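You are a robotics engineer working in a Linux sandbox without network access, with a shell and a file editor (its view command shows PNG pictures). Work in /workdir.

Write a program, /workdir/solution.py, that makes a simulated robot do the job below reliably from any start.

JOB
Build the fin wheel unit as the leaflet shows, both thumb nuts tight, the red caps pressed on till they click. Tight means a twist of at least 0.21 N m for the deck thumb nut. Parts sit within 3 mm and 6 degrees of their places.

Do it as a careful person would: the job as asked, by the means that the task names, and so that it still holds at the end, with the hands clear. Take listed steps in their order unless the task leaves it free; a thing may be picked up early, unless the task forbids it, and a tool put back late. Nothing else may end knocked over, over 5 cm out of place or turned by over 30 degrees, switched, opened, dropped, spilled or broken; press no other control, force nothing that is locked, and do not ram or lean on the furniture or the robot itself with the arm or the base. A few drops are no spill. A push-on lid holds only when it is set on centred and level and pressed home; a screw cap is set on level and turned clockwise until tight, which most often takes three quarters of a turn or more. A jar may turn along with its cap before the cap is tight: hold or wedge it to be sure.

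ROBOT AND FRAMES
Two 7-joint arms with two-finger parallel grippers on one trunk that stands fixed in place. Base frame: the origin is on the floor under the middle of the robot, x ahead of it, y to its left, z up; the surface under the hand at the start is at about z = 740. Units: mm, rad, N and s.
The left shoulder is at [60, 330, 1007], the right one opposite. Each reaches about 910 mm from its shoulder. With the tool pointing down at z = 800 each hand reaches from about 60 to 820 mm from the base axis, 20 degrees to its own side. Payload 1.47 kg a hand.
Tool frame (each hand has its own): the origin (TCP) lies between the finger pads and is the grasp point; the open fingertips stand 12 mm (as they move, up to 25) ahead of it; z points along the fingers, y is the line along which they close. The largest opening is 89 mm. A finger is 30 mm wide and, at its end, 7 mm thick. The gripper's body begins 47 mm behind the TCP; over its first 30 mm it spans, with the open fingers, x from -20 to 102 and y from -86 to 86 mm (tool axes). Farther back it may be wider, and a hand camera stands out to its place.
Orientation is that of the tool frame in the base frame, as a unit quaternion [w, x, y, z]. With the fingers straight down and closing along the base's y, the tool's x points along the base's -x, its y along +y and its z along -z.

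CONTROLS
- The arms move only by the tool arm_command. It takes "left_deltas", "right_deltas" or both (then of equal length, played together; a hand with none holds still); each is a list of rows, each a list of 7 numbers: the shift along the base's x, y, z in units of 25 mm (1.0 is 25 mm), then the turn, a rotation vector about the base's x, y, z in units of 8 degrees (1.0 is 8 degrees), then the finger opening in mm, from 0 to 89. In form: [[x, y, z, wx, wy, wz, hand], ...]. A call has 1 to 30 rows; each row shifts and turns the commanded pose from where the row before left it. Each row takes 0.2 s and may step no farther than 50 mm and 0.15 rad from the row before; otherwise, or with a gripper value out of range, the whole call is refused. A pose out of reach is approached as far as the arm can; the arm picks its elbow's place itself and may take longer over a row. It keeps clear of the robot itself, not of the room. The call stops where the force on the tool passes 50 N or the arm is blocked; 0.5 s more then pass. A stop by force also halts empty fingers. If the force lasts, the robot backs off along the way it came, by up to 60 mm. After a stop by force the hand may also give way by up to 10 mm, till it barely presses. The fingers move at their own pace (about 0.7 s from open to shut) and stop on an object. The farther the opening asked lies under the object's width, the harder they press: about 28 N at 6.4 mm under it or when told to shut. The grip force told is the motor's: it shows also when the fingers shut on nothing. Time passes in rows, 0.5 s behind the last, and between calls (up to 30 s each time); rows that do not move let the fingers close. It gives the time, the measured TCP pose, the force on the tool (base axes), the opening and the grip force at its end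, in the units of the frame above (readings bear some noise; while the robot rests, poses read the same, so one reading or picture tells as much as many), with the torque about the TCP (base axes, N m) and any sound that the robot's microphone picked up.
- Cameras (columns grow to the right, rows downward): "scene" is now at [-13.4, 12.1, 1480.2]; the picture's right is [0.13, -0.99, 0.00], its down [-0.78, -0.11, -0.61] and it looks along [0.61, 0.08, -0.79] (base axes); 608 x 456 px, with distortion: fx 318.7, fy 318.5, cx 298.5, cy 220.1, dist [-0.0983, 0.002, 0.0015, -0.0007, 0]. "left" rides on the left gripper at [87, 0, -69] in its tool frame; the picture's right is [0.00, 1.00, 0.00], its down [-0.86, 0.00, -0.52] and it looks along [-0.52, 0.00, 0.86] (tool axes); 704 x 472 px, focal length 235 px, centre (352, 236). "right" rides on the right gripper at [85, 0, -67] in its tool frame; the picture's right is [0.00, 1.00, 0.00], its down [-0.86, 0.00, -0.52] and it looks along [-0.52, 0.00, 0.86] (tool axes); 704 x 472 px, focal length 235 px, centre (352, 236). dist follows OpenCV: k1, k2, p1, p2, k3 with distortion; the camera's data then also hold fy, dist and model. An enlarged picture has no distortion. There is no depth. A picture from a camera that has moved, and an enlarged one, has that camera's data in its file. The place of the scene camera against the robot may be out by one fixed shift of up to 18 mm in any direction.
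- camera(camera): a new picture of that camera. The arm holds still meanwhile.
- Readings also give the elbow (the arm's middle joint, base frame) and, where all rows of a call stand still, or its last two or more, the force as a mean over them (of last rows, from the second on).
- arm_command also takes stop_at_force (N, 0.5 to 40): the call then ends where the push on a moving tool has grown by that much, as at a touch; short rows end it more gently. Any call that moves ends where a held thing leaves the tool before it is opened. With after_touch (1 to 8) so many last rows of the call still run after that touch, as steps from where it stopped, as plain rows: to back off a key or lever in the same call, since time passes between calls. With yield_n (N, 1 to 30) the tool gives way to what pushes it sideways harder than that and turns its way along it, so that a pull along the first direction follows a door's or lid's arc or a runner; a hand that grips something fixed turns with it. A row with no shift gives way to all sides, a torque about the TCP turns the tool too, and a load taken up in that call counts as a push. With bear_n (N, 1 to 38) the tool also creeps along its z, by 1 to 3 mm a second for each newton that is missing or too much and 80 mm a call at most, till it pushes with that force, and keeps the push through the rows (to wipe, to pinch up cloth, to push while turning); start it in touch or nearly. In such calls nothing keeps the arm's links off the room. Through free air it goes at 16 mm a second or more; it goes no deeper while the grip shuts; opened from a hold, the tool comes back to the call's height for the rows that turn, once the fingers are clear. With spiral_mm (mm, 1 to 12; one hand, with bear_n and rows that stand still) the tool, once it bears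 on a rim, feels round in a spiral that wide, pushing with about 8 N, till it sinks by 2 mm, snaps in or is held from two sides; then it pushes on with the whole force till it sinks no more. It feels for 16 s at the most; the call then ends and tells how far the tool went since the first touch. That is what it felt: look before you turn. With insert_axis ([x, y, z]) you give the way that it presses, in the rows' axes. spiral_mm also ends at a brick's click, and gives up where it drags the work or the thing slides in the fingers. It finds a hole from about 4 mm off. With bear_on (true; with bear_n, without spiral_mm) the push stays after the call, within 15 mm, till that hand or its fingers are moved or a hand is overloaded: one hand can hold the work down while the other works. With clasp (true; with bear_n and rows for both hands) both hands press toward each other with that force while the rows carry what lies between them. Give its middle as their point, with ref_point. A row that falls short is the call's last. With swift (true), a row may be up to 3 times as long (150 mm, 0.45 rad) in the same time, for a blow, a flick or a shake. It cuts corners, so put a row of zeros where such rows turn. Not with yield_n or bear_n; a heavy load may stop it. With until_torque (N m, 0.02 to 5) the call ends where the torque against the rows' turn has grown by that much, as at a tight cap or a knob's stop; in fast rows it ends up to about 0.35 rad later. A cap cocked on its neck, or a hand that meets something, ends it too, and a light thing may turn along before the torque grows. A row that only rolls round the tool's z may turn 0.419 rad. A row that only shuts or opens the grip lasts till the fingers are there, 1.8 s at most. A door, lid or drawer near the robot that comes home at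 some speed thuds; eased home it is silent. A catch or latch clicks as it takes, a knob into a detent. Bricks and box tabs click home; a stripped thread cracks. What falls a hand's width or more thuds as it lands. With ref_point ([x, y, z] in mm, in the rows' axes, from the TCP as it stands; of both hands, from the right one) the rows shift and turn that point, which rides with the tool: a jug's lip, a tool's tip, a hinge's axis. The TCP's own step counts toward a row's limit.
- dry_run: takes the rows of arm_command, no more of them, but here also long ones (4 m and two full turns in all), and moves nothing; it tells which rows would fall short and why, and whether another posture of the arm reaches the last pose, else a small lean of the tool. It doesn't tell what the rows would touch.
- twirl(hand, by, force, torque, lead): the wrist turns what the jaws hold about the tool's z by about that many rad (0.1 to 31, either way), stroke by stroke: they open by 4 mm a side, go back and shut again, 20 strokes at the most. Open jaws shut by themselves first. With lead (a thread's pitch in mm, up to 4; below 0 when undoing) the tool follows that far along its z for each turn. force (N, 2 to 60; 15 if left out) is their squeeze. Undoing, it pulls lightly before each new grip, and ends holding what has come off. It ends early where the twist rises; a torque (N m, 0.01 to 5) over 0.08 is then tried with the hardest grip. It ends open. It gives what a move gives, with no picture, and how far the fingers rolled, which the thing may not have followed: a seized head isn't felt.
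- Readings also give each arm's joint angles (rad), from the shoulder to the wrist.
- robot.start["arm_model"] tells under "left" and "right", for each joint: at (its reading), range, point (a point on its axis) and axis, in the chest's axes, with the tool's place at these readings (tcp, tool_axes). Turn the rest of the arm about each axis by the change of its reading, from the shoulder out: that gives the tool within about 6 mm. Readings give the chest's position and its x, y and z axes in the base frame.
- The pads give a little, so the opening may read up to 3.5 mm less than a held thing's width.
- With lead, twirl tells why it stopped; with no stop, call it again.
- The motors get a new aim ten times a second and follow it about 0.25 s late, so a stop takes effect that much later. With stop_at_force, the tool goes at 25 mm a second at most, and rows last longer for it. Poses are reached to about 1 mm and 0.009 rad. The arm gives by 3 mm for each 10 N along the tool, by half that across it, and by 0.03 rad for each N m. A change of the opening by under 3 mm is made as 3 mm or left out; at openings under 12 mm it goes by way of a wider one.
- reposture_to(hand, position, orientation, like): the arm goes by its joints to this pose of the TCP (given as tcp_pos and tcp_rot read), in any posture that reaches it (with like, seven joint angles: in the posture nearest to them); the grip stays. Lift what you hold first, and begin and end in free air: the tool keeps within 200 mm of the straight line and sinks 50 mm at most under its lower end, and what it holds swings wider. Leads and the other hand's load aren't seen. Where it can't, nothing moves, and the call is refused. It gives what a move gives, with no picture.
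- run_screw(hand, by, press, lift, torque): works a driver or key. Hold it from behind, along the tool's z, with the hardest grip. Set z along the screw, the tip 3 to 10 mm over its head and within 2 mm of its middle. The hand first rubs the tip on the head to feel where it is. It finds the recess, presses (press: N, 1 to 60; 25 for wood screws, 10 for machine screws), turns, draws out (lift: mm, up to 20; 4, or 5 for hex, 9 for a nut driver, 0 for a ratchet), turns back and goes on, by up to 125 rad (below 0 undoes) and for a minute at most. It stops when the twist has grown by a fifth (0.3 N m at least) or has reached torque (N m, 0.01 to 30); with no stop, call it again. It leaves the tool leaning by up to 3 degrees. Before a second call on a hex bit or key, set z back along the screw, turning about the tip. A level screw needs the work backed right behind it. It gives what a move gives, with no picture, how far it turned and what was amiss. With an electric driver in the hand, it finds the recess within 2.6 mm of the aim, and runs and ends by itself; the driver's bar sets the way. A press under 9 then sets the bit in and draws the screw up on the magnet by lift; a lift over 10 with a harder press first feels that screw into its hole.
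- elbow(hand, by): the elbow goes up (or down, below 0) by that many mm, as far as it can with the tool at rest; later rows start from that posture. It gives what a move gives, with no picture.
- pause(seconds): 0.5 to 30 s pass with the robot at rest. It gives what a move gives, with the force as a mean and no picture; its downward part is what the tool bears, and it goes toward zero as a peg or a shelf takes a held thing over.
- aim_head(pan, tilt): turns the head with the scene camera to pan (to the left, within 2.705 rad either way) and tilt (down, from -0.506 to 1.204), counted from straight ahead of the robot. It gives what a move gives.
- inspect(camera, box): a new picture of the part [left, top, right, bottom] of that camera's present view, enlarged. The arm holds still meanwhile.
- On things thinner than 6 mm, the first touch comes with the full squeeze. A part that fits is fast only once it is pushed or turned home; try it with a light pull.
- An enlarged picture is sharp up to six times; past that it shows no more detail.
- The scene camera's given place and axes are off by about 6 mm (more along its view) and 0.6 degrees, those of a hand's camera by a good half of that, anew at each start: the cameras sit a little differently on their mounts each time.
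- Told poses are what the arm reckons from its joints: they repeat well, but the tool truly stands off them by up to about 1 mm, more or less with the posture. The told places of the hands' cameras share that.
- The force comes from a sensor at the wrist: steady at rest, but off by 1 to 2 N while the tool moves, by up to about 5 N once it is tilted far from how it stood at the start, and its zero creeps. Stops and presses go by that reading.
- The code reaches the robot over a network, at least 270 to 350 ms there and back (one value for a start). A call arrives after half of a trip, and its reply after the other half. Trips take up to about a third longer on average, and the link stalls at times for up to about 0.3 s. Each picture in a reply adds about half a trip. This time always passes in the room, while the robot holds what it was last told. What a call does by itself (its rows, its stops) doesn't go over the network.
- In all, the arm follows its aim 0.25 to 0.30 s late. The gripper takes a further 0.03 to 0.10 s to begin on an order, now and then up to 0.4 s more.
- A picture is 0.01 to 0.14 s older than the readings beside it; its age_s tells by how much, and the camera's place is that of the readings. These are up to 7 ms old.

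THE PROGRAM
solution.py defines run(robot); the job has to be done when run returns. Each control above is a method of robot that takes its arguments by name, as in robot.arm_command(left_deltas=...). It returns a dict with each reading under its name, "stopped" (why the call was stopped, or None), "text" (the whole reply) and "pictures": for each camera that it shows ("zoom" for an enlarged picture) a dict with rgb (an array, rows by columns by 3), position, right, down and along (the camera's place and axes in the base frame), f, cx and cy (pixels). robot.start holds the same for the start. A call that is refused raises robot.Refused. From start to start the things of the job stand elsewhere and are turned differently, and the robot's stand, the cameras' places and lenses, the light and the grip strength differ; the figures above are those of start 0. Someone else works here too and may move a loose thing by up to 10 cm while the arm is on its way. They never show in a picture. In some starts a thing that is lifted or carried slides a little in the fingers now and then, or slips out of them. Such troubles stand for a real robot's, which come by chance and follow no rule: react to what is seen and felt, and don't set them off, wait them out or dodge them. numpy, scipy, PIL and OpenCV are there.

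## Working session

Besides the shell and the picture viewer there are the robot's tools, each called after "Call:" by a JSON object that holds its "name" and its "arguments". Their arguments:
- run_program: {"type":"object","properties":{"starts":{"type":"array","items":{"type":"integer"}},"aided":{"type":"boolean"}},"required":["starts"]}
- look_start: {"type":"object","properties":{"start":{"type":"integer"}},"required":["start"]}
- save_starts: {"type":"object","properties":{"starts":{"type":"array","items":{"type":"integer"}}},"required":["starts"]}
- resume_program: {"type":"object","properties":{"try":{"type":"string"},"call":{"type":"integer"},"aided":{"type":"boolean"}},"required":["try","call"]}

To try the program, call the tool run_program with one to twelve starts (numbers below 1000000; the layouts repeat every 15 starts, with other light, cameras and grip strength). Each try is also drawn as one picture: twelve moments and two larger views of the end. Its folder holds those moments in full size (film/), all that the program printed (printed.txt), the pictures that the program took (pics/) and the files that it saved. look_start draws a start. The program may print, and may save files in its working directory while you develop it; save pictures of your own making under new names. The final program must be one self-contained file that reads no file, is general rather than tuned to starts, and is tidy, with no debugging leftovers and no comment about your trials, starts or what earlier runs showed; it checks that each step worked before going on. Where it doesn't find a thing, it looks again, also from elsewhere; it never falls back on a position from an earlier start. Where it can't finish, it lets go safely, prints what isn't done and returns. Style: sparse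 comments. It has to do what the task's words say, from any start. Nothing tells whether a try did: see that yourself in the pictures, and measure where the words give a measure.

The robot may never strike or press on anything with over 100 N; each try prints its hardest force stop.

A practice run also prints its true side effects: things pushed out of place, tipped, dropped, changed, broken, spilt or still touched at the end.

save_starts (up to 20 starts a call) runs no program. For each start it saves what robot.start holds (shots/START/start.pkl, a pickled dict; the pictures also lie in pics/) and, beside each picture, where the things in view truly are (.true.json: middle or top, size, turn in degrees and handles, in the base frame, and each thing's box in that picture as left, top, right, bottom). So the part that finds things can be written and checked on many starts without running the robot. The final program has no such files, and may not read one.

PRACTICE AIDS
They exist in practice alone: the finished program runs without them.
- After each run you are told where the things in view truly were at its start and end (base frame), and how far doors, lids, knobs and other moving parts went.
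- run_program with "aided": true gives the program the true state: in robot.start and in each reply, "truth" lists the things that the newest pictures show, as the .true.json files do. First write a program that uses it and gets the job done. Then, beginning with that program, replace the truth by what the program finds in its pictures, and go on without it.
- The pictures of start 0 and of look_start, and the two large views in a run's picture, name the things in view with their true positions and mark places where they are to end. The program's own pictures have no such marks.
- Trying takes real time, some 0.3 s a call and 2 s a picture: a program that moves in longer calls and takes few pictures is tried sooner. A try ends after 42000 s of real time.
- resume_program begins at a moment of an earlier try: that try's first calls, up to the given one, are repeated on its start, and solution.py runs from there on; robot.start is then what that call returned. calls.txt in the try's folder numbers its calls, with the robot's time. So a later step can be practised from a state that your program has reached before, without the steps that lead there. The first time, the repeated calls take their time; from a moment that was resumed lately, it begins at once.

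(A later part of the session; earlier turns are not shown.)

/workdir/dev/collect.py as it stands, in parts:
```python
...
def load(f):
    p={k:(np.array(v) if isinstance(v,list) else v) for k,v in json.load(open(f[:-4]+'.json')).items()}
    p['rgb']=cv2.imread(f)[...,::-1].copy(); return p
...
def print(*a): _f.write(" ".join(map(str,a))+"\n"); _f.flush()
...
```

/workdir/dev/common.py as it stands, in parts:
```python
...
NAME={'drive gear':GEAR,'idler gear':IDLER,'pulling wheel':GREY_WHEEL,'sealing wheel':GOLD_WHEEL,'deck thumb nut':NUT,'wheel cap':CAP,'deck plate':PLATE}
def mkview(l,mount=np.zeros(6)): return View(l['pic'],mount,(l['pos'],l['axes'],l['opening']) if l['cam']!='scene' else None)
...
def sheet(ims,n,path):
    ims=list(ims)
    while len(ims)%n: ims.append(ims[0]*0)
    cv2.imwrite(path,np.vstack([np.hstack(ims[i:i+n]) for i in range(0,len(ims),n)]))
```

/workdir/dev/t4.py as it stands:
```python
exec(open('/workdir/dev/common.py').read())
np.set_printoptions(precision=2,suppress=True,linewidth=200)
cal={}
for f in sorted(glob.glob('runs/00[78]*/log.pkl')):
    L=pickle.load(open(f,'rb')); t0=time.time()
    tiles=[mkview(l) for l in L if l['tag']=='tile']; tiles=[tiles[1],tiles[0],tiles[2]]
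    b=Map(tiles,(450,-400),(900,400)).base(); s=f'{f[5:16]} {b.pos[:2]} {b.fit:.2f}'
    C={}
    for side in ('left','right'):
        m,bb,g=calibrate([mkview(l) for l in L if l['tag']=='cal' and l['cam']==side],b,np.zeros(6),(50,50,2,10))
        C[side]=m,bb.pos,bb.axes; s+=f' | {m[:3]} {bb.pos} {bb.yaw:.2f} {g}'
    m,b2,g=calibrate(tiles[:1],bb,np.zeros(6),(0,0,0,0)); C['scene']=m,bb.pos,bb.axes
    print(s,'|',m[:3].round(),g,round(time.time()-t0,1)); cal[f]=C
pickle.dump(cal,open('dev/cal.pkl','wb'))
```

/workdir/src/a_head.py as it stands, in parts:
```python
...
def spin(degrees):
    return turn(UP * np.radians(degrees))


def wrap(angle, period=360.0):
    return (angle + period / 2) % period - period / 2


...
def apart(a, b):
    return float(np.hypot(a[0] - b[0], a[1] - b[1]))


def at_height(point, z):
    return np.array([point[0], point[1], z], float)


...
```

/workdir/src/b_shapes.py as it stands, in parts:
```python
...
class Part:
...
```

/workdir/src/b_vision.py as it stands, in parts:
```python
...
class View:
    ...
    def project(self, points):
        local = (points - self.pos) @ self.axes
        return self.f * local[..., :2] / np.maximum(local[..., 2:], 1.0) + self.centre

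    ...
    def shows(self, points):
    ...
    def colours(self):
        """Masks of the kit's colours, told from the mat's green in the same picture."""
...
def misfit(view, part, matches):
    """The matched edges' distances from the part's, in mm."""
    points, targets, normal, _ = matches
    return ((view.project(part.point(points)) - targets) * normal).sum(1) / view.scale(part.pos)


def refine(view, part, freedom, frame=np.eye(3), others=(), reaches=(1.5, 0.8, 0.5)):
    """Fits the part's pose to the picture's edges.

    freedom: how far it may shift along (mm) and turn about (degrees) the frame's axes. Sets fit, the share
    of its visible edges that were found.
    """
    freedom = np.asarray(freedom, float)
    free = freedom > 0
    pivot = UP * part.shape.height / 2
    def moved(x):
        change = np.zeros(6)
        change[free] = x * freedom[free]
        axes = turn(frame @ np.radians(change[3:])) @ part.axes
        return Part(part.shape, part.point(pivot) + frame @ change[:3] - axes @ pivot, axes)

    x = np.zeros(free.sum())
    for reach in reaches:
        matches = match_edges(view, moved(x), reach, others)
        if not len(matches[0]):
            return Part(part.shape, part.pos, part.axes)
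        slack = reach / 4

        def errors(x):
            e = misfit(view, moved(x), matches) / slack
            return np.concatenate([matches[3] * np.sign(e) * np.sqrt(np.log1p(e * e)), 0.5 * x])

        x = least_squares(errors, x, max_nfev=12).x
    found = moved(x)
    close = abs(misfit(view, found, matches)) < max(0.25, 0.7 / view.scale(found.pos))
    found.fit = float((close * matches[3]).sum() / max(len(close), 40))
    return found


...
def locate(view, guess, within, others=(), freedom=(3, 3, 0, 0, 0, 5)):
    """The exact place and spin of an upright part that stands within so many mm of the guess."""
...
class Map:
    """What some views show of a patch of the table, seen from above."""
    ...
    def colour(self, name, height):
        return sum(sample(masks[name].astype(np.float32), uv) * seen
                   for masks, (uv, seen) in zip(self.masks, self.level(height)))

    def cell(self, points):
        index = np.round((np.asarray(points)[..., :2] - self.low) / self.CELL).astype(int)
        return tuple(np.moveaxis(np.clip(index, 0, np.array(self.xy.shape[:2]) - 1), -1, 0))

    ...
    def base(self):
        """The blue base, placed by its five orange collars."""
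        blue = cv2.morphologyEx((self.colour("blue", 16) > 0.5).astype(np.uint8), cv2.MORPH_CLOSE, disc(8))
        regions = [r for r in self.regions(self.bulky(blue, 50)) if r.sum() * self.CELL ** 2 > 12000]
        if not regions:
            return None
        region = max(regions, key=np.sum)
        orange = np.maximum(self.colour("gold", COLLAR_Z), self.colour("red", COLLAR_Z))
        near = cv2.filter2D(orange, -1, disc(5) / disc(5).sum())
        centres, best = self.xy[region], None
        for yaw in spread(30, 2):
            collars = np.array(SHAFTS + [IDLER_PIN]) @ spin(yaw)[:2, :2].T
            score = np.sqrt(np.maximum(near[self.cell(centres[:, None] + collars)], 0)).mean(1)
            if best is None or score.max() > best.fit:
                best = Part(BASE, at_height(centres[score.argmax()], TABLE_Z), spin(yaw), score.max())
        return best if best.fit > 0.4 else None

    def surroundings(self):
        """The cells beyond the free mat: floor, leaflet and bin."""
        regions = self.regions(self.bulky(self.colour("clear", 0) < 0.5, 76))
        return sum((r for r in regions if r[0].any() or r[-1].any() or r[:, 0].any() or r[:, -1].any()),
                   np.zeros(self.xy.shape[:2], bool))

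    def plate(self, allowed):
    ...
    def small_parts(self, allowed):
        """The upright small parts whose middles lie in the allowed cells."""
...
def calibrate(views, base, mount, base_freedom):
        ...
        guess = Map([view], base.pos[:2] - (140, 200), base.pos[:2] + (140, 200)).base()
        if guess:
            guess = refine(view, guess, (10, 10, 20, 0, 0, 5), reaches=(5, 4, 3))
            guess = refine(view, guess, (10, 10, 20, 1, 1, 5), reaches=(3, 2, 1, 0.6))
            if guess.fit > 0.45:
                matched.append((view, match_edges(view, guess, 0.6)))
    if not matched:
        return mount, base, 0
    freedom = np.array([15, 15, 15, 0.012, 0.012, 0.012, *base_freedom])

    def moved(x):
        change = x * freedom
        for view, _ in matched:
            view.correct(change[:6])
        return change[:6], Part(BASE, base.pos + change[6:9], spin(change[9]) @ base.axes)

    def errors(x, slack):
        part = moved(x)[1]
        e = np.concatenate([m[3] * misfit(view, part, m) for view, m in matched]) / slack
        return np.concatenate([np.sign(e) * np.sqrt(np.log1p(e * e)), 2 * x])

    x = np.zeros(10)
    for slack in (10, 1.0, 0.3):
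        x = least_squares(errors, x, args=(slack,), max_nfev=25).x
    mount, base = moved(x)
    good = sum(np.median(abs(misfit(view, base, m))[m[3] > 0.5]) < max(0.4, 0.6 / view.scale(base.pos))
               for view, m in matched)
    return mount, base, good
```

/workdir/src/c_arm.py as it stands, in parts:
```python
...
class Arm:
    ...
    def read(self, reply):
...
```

```bash
cd /workdir; cat >> dev/common.py <<'E'
np.set_printoptions(precision=2,suppress=True,linewidth=200)
def classim(view):
    m=view.colours(); im=np.zeros(view.image.shape,'u1')
    for k,c in dict(red=(0,0,255),gold=(0,190,255),blue=(255,80,0),green=(0,110,0),light=(255,255,255),dark=(30,30,30)).items(): im[m[k]]=c
    return im
E
cat > dev/t5.py <<'E'
exec(open('/workdir/dev/common.py').read())
o=[]
for f in ('runs/008_start4/log.pkl','runs/008_start11/log.pkl','runs/007_start2/log.pkl','runs/008_start7/log.pkl'):
    L=pickle.load(open(f,'rb'))
    for l in ([l for l in L if l['tag']=='tile'][1],[l for l in L if l['tag']=='cal'][2]):
        v=mkview(l); o+= [cv2.resize(l['pic']['rgb'][...,::-1],(450,310)),cv2.resize(classim(v),(450,310))]
sheet(o,4,'pics/c.png')
E
python3 dev/t5.py
```

```text
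(no output)
```

View /workdir/pics/c.png

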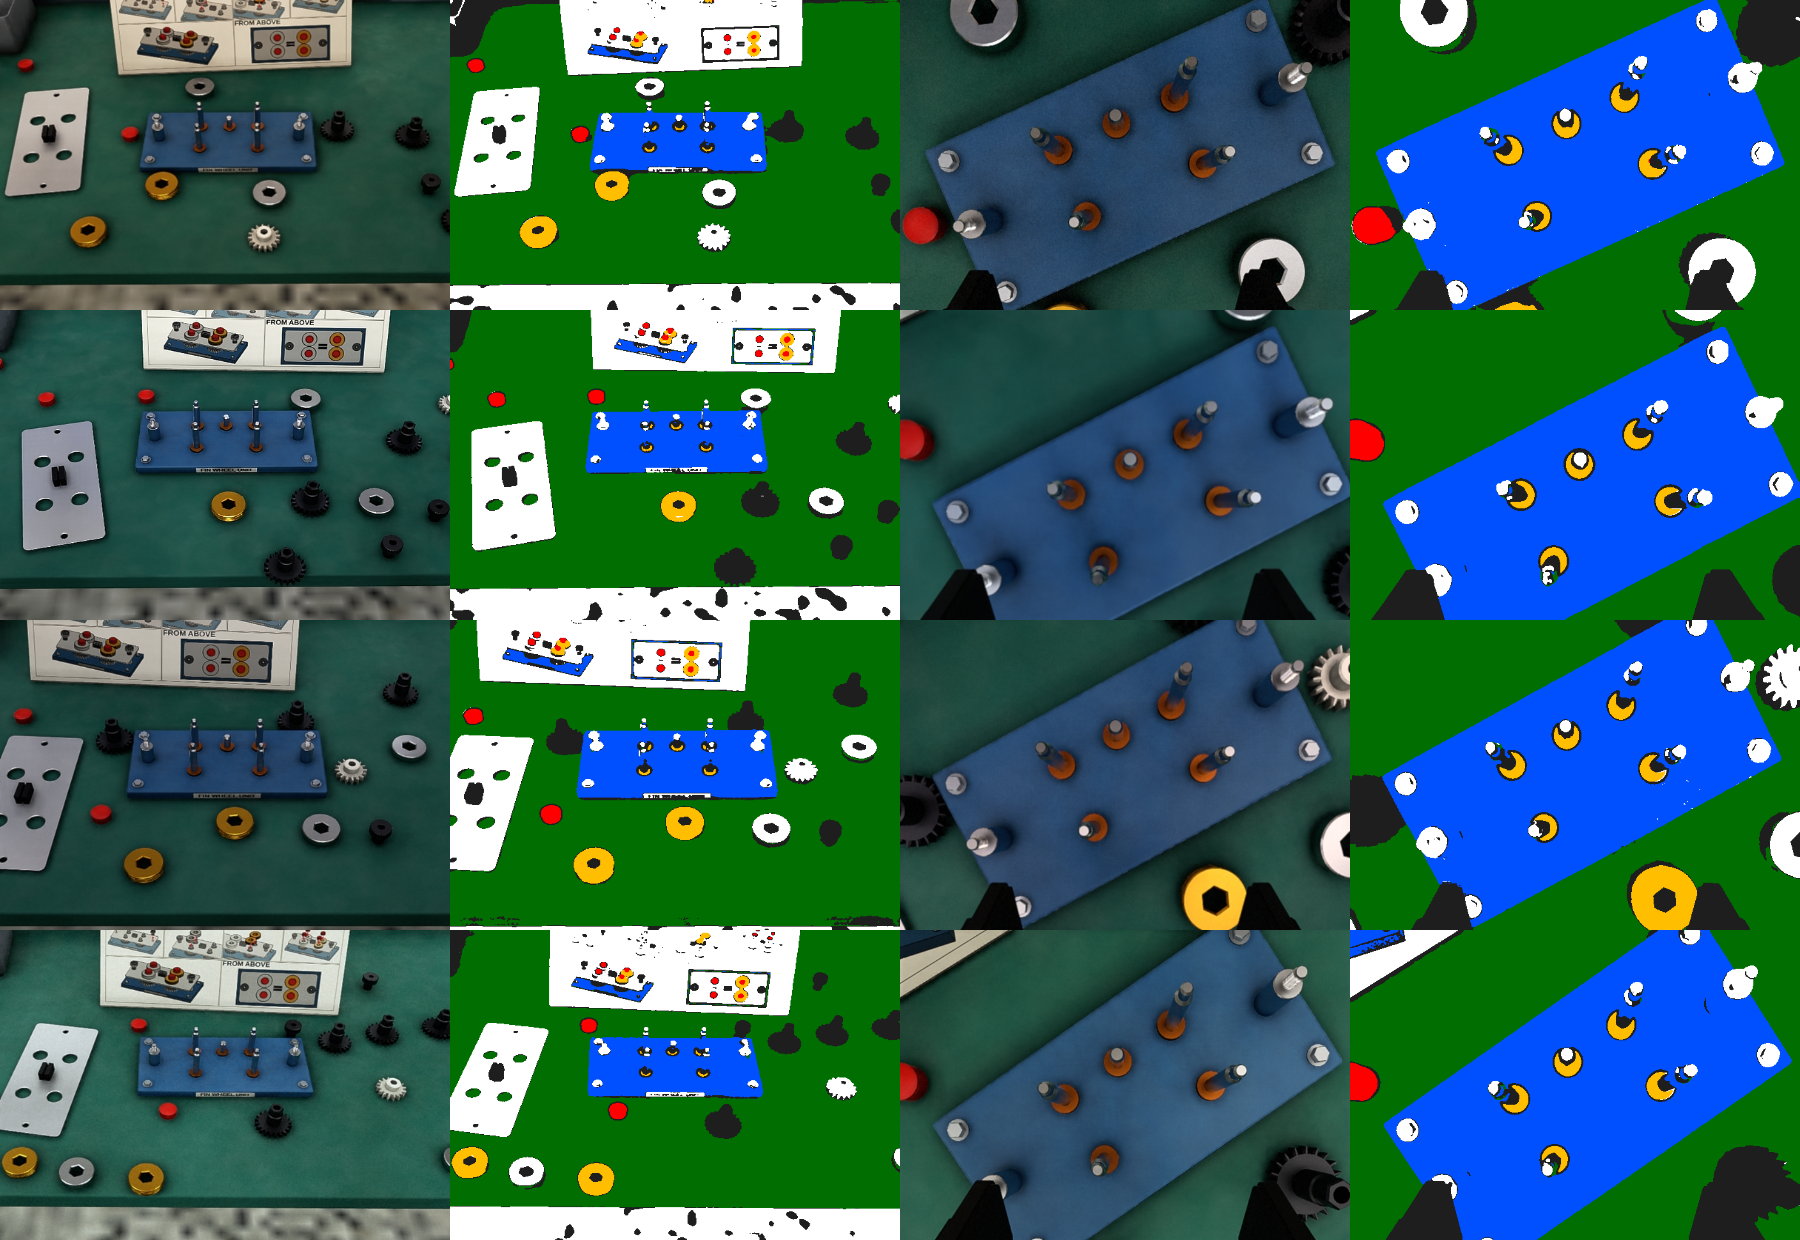

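```bash
cd /workdir; python3 - <<'E'
s=open('src/b_vision.py').read()
s=s.replace('''def refine(view''','''def settle(errors, weights, x, slacks):
    """Robust least squares. x is in units of its prior spread; slacks are the errors expected, round by round."""
    for slack in slacks:
        e = errors(x)
        slopes = np.column_stack([(errors(x + 1e-3 * d) - e) / 1e-3 for d in np.eye(len(x))])
        w = weights / (slack ** 2 + e ** 2)
        x = x - np.linalg.solve(slopes.T * w @ slopes + np.eye(len(x)), slopes.T * w @ e + x)
    return x


def refine(view''')
a=s.index('        slack = reach / 4'); b=s.index('    found = moved(x)')
s=s[:a]+'''        x = settle(lambda x: misfit(view, moved(x), matches), matches[3] / 3, x, np.array([0.6, 0.3, 0.25]) * reach)
'''+s[b:]
a=s.index('    def errors(x, slack):'); b=s.index('    mount, base = moved(x)')
s=s[:a]+'''    def errors(x):
        part = moved(x)[1]
        return np.concatenate([misfit(view, part, m) for view, m in matched])

    weights = np.concatenate([m[3] for _, m in matched]) / 30
    x = settle(errors, weights, np.zeros(10), (20, 5, 2, 1, 0.6, 0.4, 0.4, 0.4))
'''+s[b:]
s=s.replace('freedom = np.array([15, 15, 15, 0.012, 0.012, 0.012, *base_freedom])','freedom = np.array([8, 8, 12, 0.008, 0.008, 0.008, *base_freedom])')
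s=s.replace('''        orange = np.maximum(self.colour("gold", COLLAR_Z), self.colour("red", COLLAR_Z))
''','''        orange = self.colour("gold", COLLAR_Z) + self.colour("red", COLLAR_Z) + 0.4 * self.colour("dark", COLLAR_Z)
''').replace('return best if best.fit > 0.4 else None','return best if best.fit > 0.3 else None')
open('src/b_vision.py','w').write(s)
E
sed -i '/import least_squares/d' src/a_head.py; python3 dev/t4.py
cat > dev/t6.py <<'E'
exec(open('/workdir/dev/common.py').read())
cal=pickle.load(open('dev/cal.pkl','rb')); res={}; ims=[]
for f,C in cal.items():
    L=pickle.load(open(f,'rb')); truth=L[0]['truth']; t0=time.time()
    tiles=[mkview(l,C['scene'][0]) for l in L if l['tag']=='tile']; tiles=[tiles[1],tiles[0],tiles[2]]
    b=C['scene'][1]; M=Map(tiles,b[:2]-(330,720),b[:2]+(400,720)); out=M.surroundings()
    ok=~out&~(np.all(abs(M.xy-b[:2])<(70,135),-1))
    P=M.small_parts(ok)+[M.plate(ok)]
    def cmp(P,truth):
        e=[];used=set();miss=[]
        for t in truth:
            c=[p for p in P if p and p.shape is NAME[t['name']] and apart(p.pos,t['centre'])<16]
            if c: e.append(apart(c[0].pos,t['centre'])); used.add(c[0])
            else: miss.append((t['name'],t['centre']))
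        return round(max(e,default=0),1),miss,[(p.shape.name,p.pos.round(),round(p.fit,2)) for p in P if p and p not in used],round(min([p.fit for p in used],default=0),2)
    print(f[5:16],cmp(P,truth),round(time.time()-t0,1))
    im=(np.dstack([M.colour('dark',0),M.colour('green',0),out*1.])*255).astype('u1'); ims.append(im[::-1,::-1])
    for l in L:
        if l['tag']!='hover': continue
        v=mkview(l,C[l['cam']][0]); t=min(truth,key=lambda t:np.linalg.norm(v.project(np.array(t['centre']))-v.centre))
        c=np.array(t['centre']); sh=NAME[t['name']]
        M2=Map([v],c[:2]-200,c[:2]+200); ok2=ok[M.cell(M2.xy)]
        r=cmp(M2.small_parts(ok2),[t for t in truth if t['name']!='deck plate' and v.shows(np.array(t['centre'])+[[20,0,0],[-20,0,0],[0,20,0],[0,-20,0]]).all()])
        if r[1] or r[2]: print('   hover',r)
        g=Part(sh,at_height(c,C[l['cam']][1][2])+[3,-2,0],spin(t['yaw']+1 if sh is PLATE else 0))
        p=locate(v,g,7); q=refine(v,p,(3,3,5,0,0,2*(sh.period>0)))
        res.setdefault(sh.name,[]).append([*(p.pos-c)[:2],wrap(p.yaw-t['yaw'],sh.period or 1e-9),p.fit,q.pos[2]-g.pos[2]])
for k,r in res.items():
    r=np.array(r); print(k,len(r),'mean',r.mean(0),'std',r.std(0),'max',abs(r[:,:3]).max(0),'minfit',r[:,3].min().round(2))
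sheet(ims[:6],3,'pics/c.png')
E
python3 dev/t6.py
```

```text
007_start0/ [692. 114.] 0.70 | [ 2.12 -4.14  5.51] [674.94 101.14 740.61] -0.07 4 | [ -1.29   0.3  -10.9 ] [675.28 100.52 741.34] 0.04 4 | [ 5.  6. 13.] 1 1.0
007_start1/ [ 694. -104.] 0.72 | [-0.72  0.96  1.08] [ 674.38 -100.96  741.8 ] -0.07 4 | [ 2.08  0.4  -3.13] [675.56 -99.19 741.45] -0.28 4 | [-1.  5. 11.] 1 1.1
007_start2/ [670.   2.] 0.69 | [-1.68 -1.53 -6.7 ] [674.52   0.01 740.59] -0.09 4 | [-0.44  0.67 -4.51] [674.45   0.13 741.62] -0.15 4 | [ 1. -2.  9.] 1 1.0
008_start11 [704.   2.] 0.67 | [1.33 2.85 9.89] [675.27   1.31 737.79] -0.17 4 | [-0.12  0.58 -8.84] [674.14   0.17 741.63] -0.04 4 | [ 1.  9. 14.] 1 1.1
008_start13 [674.  -2.] 0.68 | [-1.35 -1.59 -4.62] [674.5   -1.11 740.13] -0.34 4 | [-1.09 -1.15 -3.91] [673.94  -1.59 739.55] -0.32 4 | [-1. -0.  5.] 1 1.1
008_start3/ [692. 100.] 0.72 | [-1.72 -2.88  1.63] [674.72 100.19 740.01] 0.21 4 | [ 0.64  1.01 -6.12] [674.42 100.78 741.34] 0.05 4 | [-1.  5.  2.] 1 1.1
008_start4/ [680.  52.] 0.67 | [ 1.67 -2.35  0.21] [675.51  51.3  740.53] 0.04 4 | [ 2.13 -2.26 -2.21] [675.26  51.05 740.82] -0.23 4 | [0. 1. 9.] 1 1.0
008_start5/ [678. -34.] 0.64 | [-1.74 -1.09 -1.03] [675.23 -49.87 740.58] 0.03 4 | [ 0.37 -1.04 -5.41] [675.24 -50.29 740.7 ] -0.19 4 | [ 7.  1. -3.] 1 1.0
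008_start7/ [ 688. -102.] 0.67 | [-0.4   6.16  1.5 ] [ 675.8  -101.11  740.46] -0.30 4 | [-0.55 -0.88 10.35] [ 675.49 -102.76  740.2 ] -0.17 4 | [2. 5. 3.] 1 1.1
008_start8/ [682. 100.] 0.69 | [0.7  0.66 0.18] [675.37  99.76 740.03] -0.07 4 | [-4.26  2.28 -5.66] [674.57  99.12 741.2 ] 0.18 4 | [1. 2. 0.] 1 1.1
007_start0/ (3.5, [], [('drive gear', array([931., 510., 740.]), 0.81), ('idler gear', array([613., 535., 740.]), 0.87), ('idler gear', array([667., 328., 740.]), 0.87), ('idler gear', array([869., 187., 740.]), 0.86), ('idler gear', array([ 902., -202.,  740.]), 0.86), ('idler gear', array([735., 343., 740.]), 0.84), ('idler gear', array([680., 554., 740.]), 0.84)], 0.87) 1.8
   hover (5.8, [], [('idler gear', array([667., 325., 740.]), 0.95), ('idler gear', array([415.,  77., 740.]), 0.89), ('idler gear', array([426., 189., 740.]), 0.8)], 0.9)
   hover (0, [], [('idler gear', array([742., 352., 740.]), 0.87), ('idler gear', array([690., 551., 740.]), 0.87), ('idler gear', array([622., 534., 740.]), 0.86), ('idler gear', array([674., 333., 740.]), 0.86), ('idler gear', array([724., 434., 740.]), 0.84), ('idler gear', array([715., 472., 740.]), 0.84)], 0)
   hover (1.7, [], [('idler gear', array([414.,  58., 740.]), 0.79), ('idler gear', array([419., 293., 740.]), 0.78)], 0.98)
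   hover (2.5, [], [('drive gear', array([ 559., -194.,  740.]), 0.96), ('thumb nut', array([ 550., -296.,  740.]), 0.88), ('idler gear', array([421., -93., 740.]), 0.82), ('idler gear', array([416.,  26., 740.]), 0.82)], 0.96)
   hover (3.8, [], [('thumb nut', array([746., -20., 740.]), 0.82), ('idler gear', array([884., -27., 740.]), 0.82)], 0.95)
   hover (3.0, [], [('wheel cap', array([493., 194., 740.]), 0.98), ('sealing wheel', array([564., 221., 740.]), 0.96), ('thumb nut', array([603., -80., 740.]), 0.93), ('idler gear', array([415., 170., 740.]), 0.84)], 0.94)
   hover (2.4, [], [('thumb nut', array([ 547., -292.,  740.]), 0.98), ('thumb nut', array([ 542., -202.,  740.]), 0.96), ('idler gear', array([ 410., -397.,  740.]), 0.86), ('idler gear', array([ 413., -346.,  740.]), 0.8)], 0.97)
007_start1/ (4.0, [], [('drive gear', array([931., 321., 740.]), 0.79), ('idler gear', array([557., 180., 740.]), 0.87), ('idler gear', array([555., 106., 740.]), 0.87), ('idler gear', array([ 892., -246.,  740.]), 0.87), ('idler gear', array([897., 144., 740.]), 0.86), ('idler gear', array([765., 101., 740.]), 0.85), ('idler gear', array([765., 178., 740.]), 0.85), ('idler gear', array([641., 181., 740.]), 0.84)], 0.91) 1.7
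   hover (1.6, [], [('wheel cap', array([603., 312., 740.]), 0.98), ('drive gear', array([411., 173., 740.]), 0.8), ('idler gear', array([562., 178., 740.]), 0.89), ('idler gear', array([557., 108., 740.]), 0.88), ('idler gear', array([414., 110., 740.]), 0.84), ('idler gear', array([419., 335., 740.]), 0.79)], 0.98)
   hover (2.6, [('deck thumb nut', [755.0, -167.0, 755.0])], [('drive gear', array([ 745., -171.,  740.]), 0.93), ('pulling wheel', array([710., 103., 740.]), 0.88), ('idler gear', array([773., 153., 740.]), 0.84), ('idler gear', array([890.,  70., 740.]), 0.8)], 0.94)
   hover (0, [], [('idler gear', array([565., 177., 740.]), 0.86), ('idler gear', array([564., 102., 740.]), 0.86), ('idler gear', array([735.,  99., 740.]), 0.85), ('idler gear', array([759., 175., 740.]), 0.84), ('idler gear', array([648., 178., 740.]), 0.84), ('idler gear', array([647.,  99., 740.]), 0.84), ('idler gear', array([686.,  97., 740.]), 0.84)], 0)
   hover (1.7, [], [('wheel cap', array([603., 312., 740.]), 0.98), ('idler gear', array([412., 165., 740.]), 0.92), ('idler gear', array([415., 510., 740.]), 0.86), ('idler gear', array([416., 436., 740.]), 0.83), ('idler gear', array([421., 341., 740.]), 0.78)], 0.96)
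   hover (3.4, [], [('pulling wheel', array([ 701., -295.,  740.]), 0.97), ('thumb nut', array([ 634., -236.,  740.]), 0.8)], 0.86)
   hover (4.9, [], [('drive gear', array([ 746., -172.,  740.]), 0.94), ('thumb nut', array([ 643., -236.,  740.]), 0.82), ('thumb nut', array([ 798., -345.,  740.]), 0.79)], 0.94)
   hover (1.0, [], [('pulling wheel', array([ 554., -179.,  740.]), 0.97), ('idler gear', array([ 411., -422.,  740.]), 0.87), ('idler gear', array([ 412., -368.,  740.]), 0.83), ('idler gear', array([ 417., -121.,  740.]), 0.8)], 0.95)
   hover (0, [('deck thumb nut', [755.0, -167.0, 755.0])], [('drive gear', array([767., -38., 740.]), 0.93), ('drive gear', array([ 746., -165.,  740.]), 0.91), ('thumb nut', array([ 745., -107.,  740.]), 0.87)], 0)
007_start2/ (7.0, [], [('drive gear', array([930., 406., 740.]), 0.79), ('idler gear', array([860., -90., 740.]), 0.87), ('idler gear', array([504., 315., 740.]), 0.87), ('idler gear', array([499., 241., 740.]), 0.87), ('idler gear', array([887., 299., 740.]), 0.86), ('idler gear', array([707., 227., 740.]), 0.86), ('idler gear', array([713., 302., 740.]), 0.85)], 0.93) 1.5
   hover (0.8, [], [('idler gear', array([583., 226., 740.]), 0.86), ('idler gear', array([503., 237., 740.]), 0.85), ('idler gear', array([411., -28., 740.]), 0.83), ('idler gear', array([541., 229., 740.]), 0.8)], 0.98)
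   hover (2.6, [], [('wheel cap', array([780., 306., 740.]), 0.97), ('idler gear', array([716., 226., 740.]), 0.87), ('idler gear', array([721., 297., 740.]), 0.86), ('idler gear', array([631., 228., 740.]), 0.83), ('idler gear', array([592., 229., 740.]), 0.82), ('sealing wheel', array([563.,  -3., 740.]), 0.81)], 0.95)
   hover (6.9, [], [('thumb nut', array([677., 137., 740.]), 0.87), ('idler gear', array([513., 316., 740.]), 0.86), ('idler gear', array([508., 241., 740.]), 0.86), ('idler gear', array([683., 230., 740.]), 0.86), ('idler gear', array([688., 304., 740.]), 0.85), ('idler gear', array([596., 313., 740.]), 0.84), ('idler gear', array([590., 233., 740.]), 0.84), ('idler gear', array([634., 310., 740.]), 0.84), ('thumb nut', array([635., 137., 740.]), 0.8)], 0.89)
   hover (2.4, [], [('idler gear', array([413.,  25., 740.]), 0.89), ('idler gear', array([506., 239., 740.]), 0.86), ('idler gear', array([542., 308., 740.]), 0.86), ('idler gear', array([679., 227., 740.]), 0.85), ('idler gear', array([422., 135., 740.]), 0.82), ('idler gear', array([589., 228., 740.]), 0.82), ('idler gear', array([629., 226., 740.]), 0.82)], 0.96)
   hover (0.4, [], [('drive gear', array([ 765., -119.,  740.]), 0.85), ('pulling wheel', array([ 706., -260.,  740.]), 0.92)], 0.98)
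   hover (1.7, [], [('idler gear', array([ 660., -173.,  740.]), 0.96), ('idler gear', array([414., -12., 740.]), 0.84), ('idler gear', array([ 413., -152.,  740.]), 0.84), ('idler gear', array([414., -99., 740.]), 0.8)], 0.97)
   hover (0.8, [], [('pulling wheel', array([ 547., -121.,  740.]), 0.94), ('idler gear', array([412., -25., 740.]), 0.85), ('idler gear', array([413.,  74., 740.]), 0.84)], 0.96)
   hover (1.7, [], [('sealing wheel', array([565., -14., 740.]), 0.93), ('pulling wheel', array([ 547., -120.,  740.]), 0.91), ('thumb nut', array([ 744., -121.,  740.]), 0.8)], 0.94)
   hover (1.0, [], [('drive gear', array([ 485., -391.,  740.]), 0.94), ('thumb nut', array([ 593., -329.,  740.]), 0.95), ('idler gear', array([414., -68., 740.]), 0.84), ('idler gear', array([ 413., -279.,  740.]), 0.84), ('idler gear', array([ 423., -321.,  740.]), 0.8), ('idler gear', array([ 419., -179.,  740.]), 0.79)], 0.98)
008_start11 (4.7, [], [('drive gear', array([936., 406., 740.]), 0.78), ('idler gear', array([ 869., -262.,  740.]), 0.87), ('idler gear', array([493., 185., 740.]), 0.87), ('idler gear', array([477., 259., 740.]), 0.87), ('idler gear', array([879., 129., 740.]), 0.86), ('idler gear', array([697., 229., 740.]), 0.86), ('idler gear', array([681., 304., 740.]), 0.85)], 0.92) 1.6
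   hover (1.5, [], [('idler gear', array([484., 267., 740.]), 0.93), ('idler gear', array([417., 565., 740.]), 0.8)], 0.98)
   hover (0, [], [('wheel cap', array([551., 390., 740.]), 0.96), ('thumb nut', array([657., 137., 740.]), 0.91), ('idler gear', array([506., 189., 740.]), 0.86), ('idler gear', array([491., 261., 740.]), 0.86), ('idler gear', array([680., 301., 740.]), 0.85), ('idler gear', array([672., 223., 740.]), 0.84), ('idler gear', array([587., 204., 740.]), 0.84), ('idler gear', array([607., 287., 740.]), 0.84)], 0)
   hover (2.2, [], [('wheel cap', array([782., 297., 740.]), 0.97), ('idler gear', array([880., 128., 740.]), 0.93), ('idler gear', array([711., 230., 740.]), 0.88), ('thumb nut', array([745.,   2., 740.]), 0.87), ('thumb nut', array([745.,  92., 740.]), 0.86), ('thumb nut', array([745.,  66., 740.]), 0.85), ('thumb nut', array([745., 116., 740.]), 0.81)], 0.98)
   hover (4.5, [], [('drive gear', array([443., -79., 740.]), 0.84), ('thumb nut', array([ 518., -293.,  740.]), 0.92), ('idler gear', array([413., -10., 740.]), 0.84), ('idler gear', array([ 413., -184.,  740.]), 0.82)], 0.88)
   hover (8.9, [], [('thumb nut', array([ 656., -271.,  740.]), 0.95), ('idler gear', array([ 417., -291.,  740.]), 0.83), ('idler gear', array([ 427., -331.,  740.]), 0.78)], 0.9)
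   hover (0.7, [], [('drive gear', array([ 557., -107.,  740.]), 0.87), ('drive gear', array([442., -67., 740.]), 0.84), ('idler gear', array([413., 112., 740.]), 0.82)], 0.98)
   hover (1.5, [], [('drive gear', array([ 643., -367.,  740.]), 0.89), ('drive gear', array([ 682., -288.,  740.]), 0.87)], 0.95)
   hover (6.3, [], [('thumb nut', array([ 616., -361.,  740.]), 0.95), ('thumb nut', array([ 546., -144.,  740.]), 0.92), ('idler gear', array([ 412., -487.,  740.]), 0.91), ('idler gear', array([ 412., -142.,  740.]), 0.84), ('idler gear', array([ 416., -374.,  740.]), 0.82)], 0.91)
008_start13 (8.3, [], [('drive gear', array([927., 403., 740.]), 0.8), ('idler gear', array([548., 266., 740.]), 0.87), ('idler gear', array([557., 194., 740.]), 0.87), ('idler gear', array([ 898., -218.,  740.]), 0.87), ('idler gear', array([887., 170., 740.]), 0.86), ('idler gear', array([763., 217., 740.]), 0.85), ('idler gear', array([753., 293., 740.]), 0.85), ('idler gear', array([631., 280., 740.]), 0.84)], 0.92) 1.6
   hover (1.8, [], [('idler gear', array([562., 193., 740.]), 0.87), ('idler gear', array([553., 263., 740.]), 0.87), ('idler gear', array([412.,  23., 740.]), 0.83), ('idler gear', array([419., 211., 740.]), 0.78)], 0.98)
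   hover (0.7, [], [('thumb nut', array([678., 135., 740.]), 0.89), ('idler gear', array([560., 270., 740.]), 0.86), ('idler gear', array([569., 196., 740.]), 0.86), ('idler gear', array([740., 217., 740.]), 0.85), ('idler gear', array([652., 204., 740.]), 0.84), ('idler gear', array([754., 294., 740.]), 0.84), ('idler gear', array([680., 286., 740.]), 0.84), ('idler gear', array([640., 282., 740.]), 0.84), ('thumb nut', array([706., 135., 740.]), 0.81), ('thumb nut', array([643., 135., 740.]), 0.8)], 0.98)
   hover (4.6, [], [('thumb nut', array([559., -98., 740.]), 0.97), ('idler gear', array([413., -31., 740.]), 0.85), ('idler gear', array([416.,  87., 740.]), 0.84), ('idler gear', array([564., 190., 740.]), 0.84)], 0.93)
   hover (5.2, [], [('drive gear', array([ 409., -238.,  740.]), 0.8), ('idler gear', array([ 410., -454.,  740.]), 0.87), ('idler gear', array([ 411., -403.,  740.]), 0.84), ('idler gear', array([ 411., -171.,  740.]), 0.83), ('idler gear', array([ 418., -309.,  740.]), 0.79), ('idler gear', array([ 418., -351.,  740.]), 0.78)], 0.96)
   hover (4.3, [], [('drive gear', array([ 736., -170.,  740.]), 0.96), ('thumb nut', array([ 658., -138.,  740.]), 0.85), ('thumb nut', array([ 525., -169.,  740.]), 0.85)], 0.92)
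   hover (1.3, [], [('idler gear', array([413.,  90., 740.]), 0.84), ('idler gear', array([415., -69., 740.]), 0.82)], 0.94)
   hover (2.3, [], [('drive gear', array([ 706., -280.,  740.]), 0.95)], 0.95)
   hover (3.6, [], [('wheel cap', array([547.,  48., 740.]), 0.98), ('idler gear', array([415.,   3., 740.]), 0.85), ('idler gear', array([ 423., -143.,  740.]), 0.79)], 0.93)
008_start3/ (4.7, [('deck thumb nut', [597.0, 7.0, 755.0])], [('drive gear', array([603.,   7., 740.]), 0.88), ('drive gear', array([929., 509., 740.]), 0.82), ('idler gear', array([869., -63., 740.]), 0.87), ('idler gear', array([520., 308., 740.]), 0.87), ('idler gear', array([529., 380., 740.]), 0.87), ('idler gear', array([874., 327., 740.]), 0.86), ('idler gear', array([728., 282., 740.]), 0.85), ('idler gear', array([737., 355., 740.]), 0.85), ('idler gear', array([959., -70., 740.]), 0.84)], 0.9) 1.6
   hover (1.1, [], [('idler gear', array([527., 306., 740.]), 0.87), ('idler gear', array([413., 267., 740.]), 0.85), ('idler gear', array([416.,  20., 740.]), 0.79)], 0.98)
   hover (0.7, [], [('thumb nut', array([681., 236., 740.]), 0.91), ('thumb nut', array([657., 236., 740.]), 0.9), ('thumb nut', array([706., 236., 740.]), 0.88), ('idler gear', array([712., 360., 740.]), 0.86), ('idler gear', array([707., 287., 740.]), 0.86), ('idler gear', array([533., 309., 740.]), 0.86), ('idler gear', array([542., 382., 740.]), 0.86), ('idler gear', array([625., 374., 740.]), 0.84), ('idler gear', array([614., 296., 740.]), 0.84), ('idler gear', array([663., 369., 740.]), 0.84)], 0.98)
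   hover (0.7, [], [('idler gear', array([413., 564., 740.]), 0.84), ('idler gear', array([414., 667., 740.]), 0.82), ('pulling wheel', array([597., 378., 740.]), 0.82), ('idler gear', array([541., 390., 740.]), 0.82), ('idler gear', array([425., 528., 740.]), 0.81)], 0.98)
   hover (2.7, [], [('thumb nut', array([ 604., -108.,  740.]), 0.9), ('idler gear', array([413., -33., 740.]), 0.84), ('idler gear', array([411., 156., 740.]), 0.83)], 0.97)
   hover (1.2, [], [('drive gear', array([ 705., -124.,  740.]), 0.95), ('idler gear', array([872., -70., 740.]), 0.88), ('idler gear', array([917., -95., 740.]), 0.87), ('thumb nut', array([744.,  -1., 740.]), 0.86), ('thumb nut', array([744.,  67., 740.]), 0.81), ('thumb nut', array([744.,  27., 740.]), 0.8)], 0.94)
   hover (1.6, [], [('drive gear', array([ 410., -257.,  740.]), 0.79), ('idler gear', array([ 413., -464.,  740.]), 0.78)], 0.95)
   hover (1.9, [], [('drive gear', array([ 620., -125.,  740.]), 0.95), ('sealing wheel', array([511., 145., 740.]), 0.93), ('thumb nut', array([ 687., -108.,  740.]), 0.91), ('pulling wheel', array([ 536., -132.,  740.]), 0.9), ('idler gear', array([412., 104., 740.]), 0.84)], 0.96)
008_start4/ (5.1, [], [('drive gear', array([928., 456., 740.]), 0.78), ('idler gear', array([576., 363., 740.]), 0.87), ('idler gear', array([585., 290., 740.]), 0.87), ('thumb nut', array([604., 125., 740.]), 0.86), ('idler gear', array([869., 241., 740.]), 0.86), ('idler gear', array([791., 313., 740.]), 0.84), ('idler gear', array([782., 390., 740.]), 0.84), ('idler gear', array([659., 377., 740.]), 0.84), ('idler gear', array([613., 372., 740.]), 0.84)], 0.91) 1.6
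   hover (1.8, [], [('thumb nut', array([745.,  48., 740.]), 0.87), ('thumb nut', array([745.,  93., 740.]), 0.87), ('thumb nut', array([745.,  -3., 740.]), 0.86), ('thumb nut', array([745., -34., 740.]), 0.86), ('idler gear', array([873., 245., 740.]), 0.85), ('thumb nut', array([745., 123., 740.]), 0.85), ('thumb nut', array([745., 150., 740.]), 0.83), ('idler gear', array([775., 295., 740.]), 0.81)], 0.97)
   hover (3.5, [], [('wheel cap', array([695., 212., 740.]), 0.96), ('idler gear', array([480.,   2., 740.]), 0.92), ('idler gear', array([590., 288., 740.]), 0.86), ('idler gear', array([414.,  17., 740.]), 0.86), ('pulling wheel', array([560.,  -7., 740.]), 0.84)], 0.91)
   hover (2.9, [], [('thumb nut', array([669., 189., 740.]), 0.87), ('idler gear', array([768., 314., 740.]), 0.86), ('idler gear', array([596., 292., 740.]), 0.86), ('idler gear', array([587., 366., 740.]), 0.86), ('idler gear', array([762., 387., 740.]), 0.86), ('idler gear', array([679., 300., 740.]), 0.84), ('idler gear', array([708., 383., 740.]), 0.84), ('idler gear', array([668., 379., 740.]), 0.83), ('thumb nut', array([695., 190., 740.]), 0.82)], 0.94)
   hover (1.9, [], [('idler gear', array([595., 290., 740.]), 0.86), ('sealing wheel', array([584., 150., 740.]), 0.85), ('idler gear', array([788., 311., 740.]), 0.84), ('idler gear', array([680., 294., 740.]), 0.81)], 0.97)
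   hover (2.5, [], [('drive gear', array([ 566., -403.,  740.]), 0.9), ('idler gear', array([ 412., -455.,  740.]), 0.86), ('idler gear', array([ 413., -144.,  740.]), 0.82), ('idler gear', array([ 416., -372.,  740.]), 0.82)], 0.98)
   hover (1.2, [], [('sealing wheel', array([576., 144., 740.]), 0.89), ('idler gear', array([415.,  97., 740.]), 0.84), ('idler gear', array([415., -30., 740.]), 0.83), ('idler gear', array([413.,  55., 740.]), 0.82)], 0.89)
   hover (1.1, [], [('idler gear', array([ 412., -136.,  740.]), 0.82)], 0.96)
   hover (5.0, [], [('drive gear', array([ 571., -399.,  740.]), 0.82), ('idler gear', array([415., -86., 740.]), 0.89), ('idler gear', array([ 425., -207.,  740.]), 0.8)], 0.95)
008_start5/ (6.1, [], [('idler gear', array([578., 190., 740.]), 0.87), ('idler gear', array([576., 116., 740.]), 0.87), ('idler gear', array([864., 100., 740.]), 0.87), ('idler gear', array([ 912., -284.,  740.]), 0.86), ('idler gear', array([786., 184., 740.]), 0.85), ('idler gear', array([783., 107., 740.]), 0.85), ('idler gear', array([663., 190., 740.]), 0.84)], 0.92) 1.6
   hover (3.6, [], [('wheel cap', array([545., -38., 740.]), 0.98), ('idler gear', array([579., 114., 740.]), 0.92), ('idler gear', array([414., 147., 740.]), 0.8)], 0.96)
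   hover (1.5, [], [('idler gear', array([577., 117., 740.]), 0.89), ('idler gear', array([579., 186., 740.]), 0.87), ('idler gear', array([414., -18., 740.]), 0.79)], 0.97)
   hover (0, [], [('wheel cap', array([577., 281., 740.]), 0.92), ('idler gear', array([587., 190., 740.]), 0.86), ('idler gear', array([585., 116., 740.]), 0.86), ('thumb nut', array([698.,  86., 740.]), 0.85), ('idler gear', array([758., 187., 740.]), 0.84), ('idler gear', array([759., 113., 740.]), 0.84), ('idler gear', array([709., 189., 740.]), 0.83), ('idler gear', array([669., 191., 740.]), 0.83), ('thumb nut', array([746.,  21., 740.]), 0.79), ('thumb nut', array([722.,  87., 740.]), 0.78)], 0)
   hover (2.2, [], [('sealing wheel', array([491., 118., 740.]), 0.91), ('idler gear', array([582., 191., 740.]), 0.87), ('idler gear', array([663., 194., 740.]), 0.83), ('idler gear', array([578., 140., 740.]), 0.83)], 0.96)
   hover (4.6, [], [('drive gear', array([ 593., -133.,  740.]), 0.93)], 0.92)
   hover (3.8, [], [('drive gear', array([ 652., -218.,  740.]), 0.96), ('drive gear', array([ 502., -427.,  740.]), 0.83), ('idler gear', array([412., -68., 740.]), 0.86), ('idler gear', array([ 426., -214.,  740.]), 0.78)], 0.96)
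   hover (1.2, [], [('drive gear', array([ 644., -348.,  740.]), 0.93), ('drive gear', array([ 665., -224.,  740.]), 0.86)], 0.93)
   hover (3.4, [], [('sealing wheel', array([492., 108., 740.]), 0.96), ('thumb nut', array([ 471., -162.,  740.]), 0.93), ('pulling wheel', array([ 569., -237.,  740.]), 0.85), ('idler gear', array([415.,  46., 740.]), 0.82), ('idler gear', array([414., -84., 740.]), 0.81)], 0.95)
008_start7/ (6.7, [], [('drive gear', array([932., 309., 740.]), 0.81), ('idler gear', array([554., 231., 740.]), 0.87), ('idler gear', array([542., 159., 740.]), 0.87), ('idler gear', array([ 826., -300.,  740.]), 0.87), ('idler gear', array([850.,  90., 740.]), 0.86), ('idler gear', array([761., 197., 740.]), 0.85), ('idler gear', array([747., 122., 740.]), 0.85), ('idler gear', array([639., 220., 740.]), 0.84)], 0.93) 1.5
   hover (3.9, [], [('idler gear', array([545., 158., 740.]), 0.87), ('idler gear', array([552., 220., 740.]), 0.86)], 0.92)
   hover (2.2, [], [('idler gear', array([544., 162., 740.]), 0.91), ('idler gear', array([558., 231., 740.]), 0.91), ('idler gear', array([414.,  63., 740.]), 0.82)], 0.96)
   hover (0, [], [('wheel cap', array([660., 356., 740.]), 0.93), ('idler gear', array([735., 203., 740.]), 0.87), ('idler gear', array([721., 131., 740.]), 0.86), ('idler gear', array([565., 233., 740.]), 0.86), ('idler gear', array([552., 160., 740.]), 0.86), ('idler gear', array([670., 137., 740.]), 0.84), ('idler gear', array([647., 220., 740.]), 0.84), ('idler gear', array([632., 144., 740.]), 0.84), ('thumb nut', array([647.,  38., 740.]), 0.79)], 0)
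   hover (7.0, [], [('thumb nut', array([ 558., -148.,  740.]), 0.91), ('idler gear', array([ 417., -105.,  740.]), 0.87), ('idler gear', array([637., 139., 740.]), 0.86), ('idler gear', array([584., 146., 740.]), 0.84)], 0.9)
   hover (3.2, [], [('idler gear', array([414., -38., 740.]), 0.9), ('wheel cap', array([576., -21., 740.]), 0.84), ('idler gear', array([ 416., -189.,  740.]), 0.84)], 0.98)
   hover (2.2, [], [('drive gear', array([ 410., -320.,  740.]), 0.81), ('idler gear', array([ 412., -229.,  740.]), 0.89), ('idler gear', array([ 415., -554.,  740.]), 0.81)], 0.97)
   hover (1.9, [], [('pulling wheel', array([ 482., -423.,  740.]), 0.89), ('thumb nut', array([ 666., -241.,  740.]), 0.88), ('thumb nut', array([ 559., -192.,  740.]), 0.86), ('thumb nut', array([ 691., -241.,  740.]), 0.85)], 0.95)
   hover (4.8, [], [('thumb nut', array([ 758., -360.,  740.]), 0.89), ('idler gear', array([ 841., -319.,  740.]), 0.88), ('thumb nut', array([ 746., -203.,  740.]), 0.88)], 0.94)
008_start8/ (4.5, [], [('drive gear', array([934., 499., 740.]), 0.78), ('idler gear', array([549., 290., 740.]), 0.87), ('idler gear', array([865., -29., 740.]), 0.87), ('idler gear', array([562., 361., 740.]), 0.87), ('idler gear', array([908., 359., 740.]), 0.86), ('idler gear', array([769., 325., 740.]), 0.85), ('idler gear', array([757., 253., 740.]), 0.84), ('idler gear', array([634., 270., 740.]), 0.82)], 0.92) 1.4
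   hover (2.6, [], [('thumb nut', array([745.,  75., 740.]), 0.91), ('thumb nut', array([747., 101., 740.]), 0.89), ('thumb nut', array([745., 153., 740.]), 0.89), ('thumb nut', array([745., 178., 740.]), 0.89), ('idler gear', array([766., 251., 740.]), 0.87), ('idler gear', array([887., 201., 740.]), 0.81)], 0.89)
   hover (1.7, [], [('wheel cap', array([557., 481., 740.]), 0.97), ('drive gear', array([409., 296., 740.]), 0.81), ('idler gear', array([565., 363., 740.]), 0.9), ('idler gear', array([557., 295., 740.]), 0.89), ('idler gear', array([410., 227., 740.]), 0.85), ('idler gear', array([418., 472., 740.]), 0.8)], 0.98)
   hover (0.8, [], [('wheel cap', array([764., 422., 740.]), 0.95), ('idler gear', array([744., 332., 740.]), 0.86), ('idler gear', array([575., 365., 740.]), 0.86), ('idler gear', array([562., 291., 740.]), 0.86), ('thumb nut', array([679., 235., 740.]), 0.84), ('idler gear', array([657., 351., 740.]), 0.84), ('idler gear', array([642., 274., 740.]), 0.84), ('idler gear', array([696., 345., 740.]), 0.83), ('thumb nut', array([655., 235., 740.]), 0.82), ('thumb nut', array([712., 236., 740.]), 0.81)], 0.97)
   hover (1.0, [], [('idler gear', array([554., 290., 740.]), 0.91), ('idler gear', array([530.,  77., 740.]), 0.89), ('sealing wheel', array([478., 367., 740.]), 0.83), ('idler gear', array([418., 290., 740.]), 0.79), ('idler gear', array([412.,  49., 740.]), 0.79), ('idler gear', array([418., 187., 740.]), 0.78)], 0.98)
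   hover (5.9, [], [('drive gear', array([ 627., -104.,  740.]), 0.89), ('idler gear', array([413., -72., 740.]), 0.89), ('idler gear', array([ 497., -139.,  740.]), 0.86), ('idler gear', array([ 414., -191.,  740.]), 0.83), ('idler gear', array([ 418., -230.,  740.]), 0.81), ('idler gear', array([ 425., -276.,  740.]), 0.8)], 0.86)
   hover (1.5, [], [('thumb nut', array([615., -71., 740.]), 0.91), ('idler gear', array([411., 184., 740.]), 0.84), ('idler gear', array([422.,  -6., 740.]), 0.8), ('thumb nut', array([422.,  80., 740.]), 0.79)], 0.97)
   hover (2.4, [], [('drive gear', array([409., -61., 740.]), 0.79), ('idler gear', array([411.,  -3., 740.]), 0.8)], 0.95)
   hover (2.0, [], [('drive gear', array([ 409., -125.,  740.]), 0.79), ('idler gear', array([ 418., -247.,  740.]), 0.79)], 0.93)
sealing wheel 14 mean [-0.11  0.07 -0.    0.86  1.47] std [0.69 0.77 0.38 0.12 0.66] max [1.49 1.82 0.67] minfit 0.6
deck plate 10 mean [-0.37  0.62 -0.1   0.4   1.41] std [0.52 0.83 0.38 0.12 0.37] max [1.26 2.2  0.69] minfit 0.22
wheel cap 11 mean [ 0.11  0.34 -0.    0.5   1.89] std [0.57 0.9  0.   0.06 2.66] max [1.   2.45 0.  ] minfit 0.33
drive gear 12 mean [-0.2   0.16  0.04  0.92 -0.76] std [0.64 1.04 1.19 0.02 0.47] max [1.71 2.4  2.44] minfit 0.87
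pulling wheel 14 mean [-0.05  0.2   0.06  0.87  1.19] std [0.66 0.96 0.25 0.08 0.54] max [1.74 2.1  0.52] minfit 0.73
idler gear 10 mean [-0.06  0.36 -0.    0.74 -1.37] std [0.78 0.94 0.   0.1  0.68] max [1.91 1.81 0.  ] minfit 0.57
thumb nut 10 mean [ 0.11  0.21 -0.    0.94 -0.76] std [0.63 1.13 0.   0.05 0.54] max [1.01 2.23 0.  ] minfit 0.83
```

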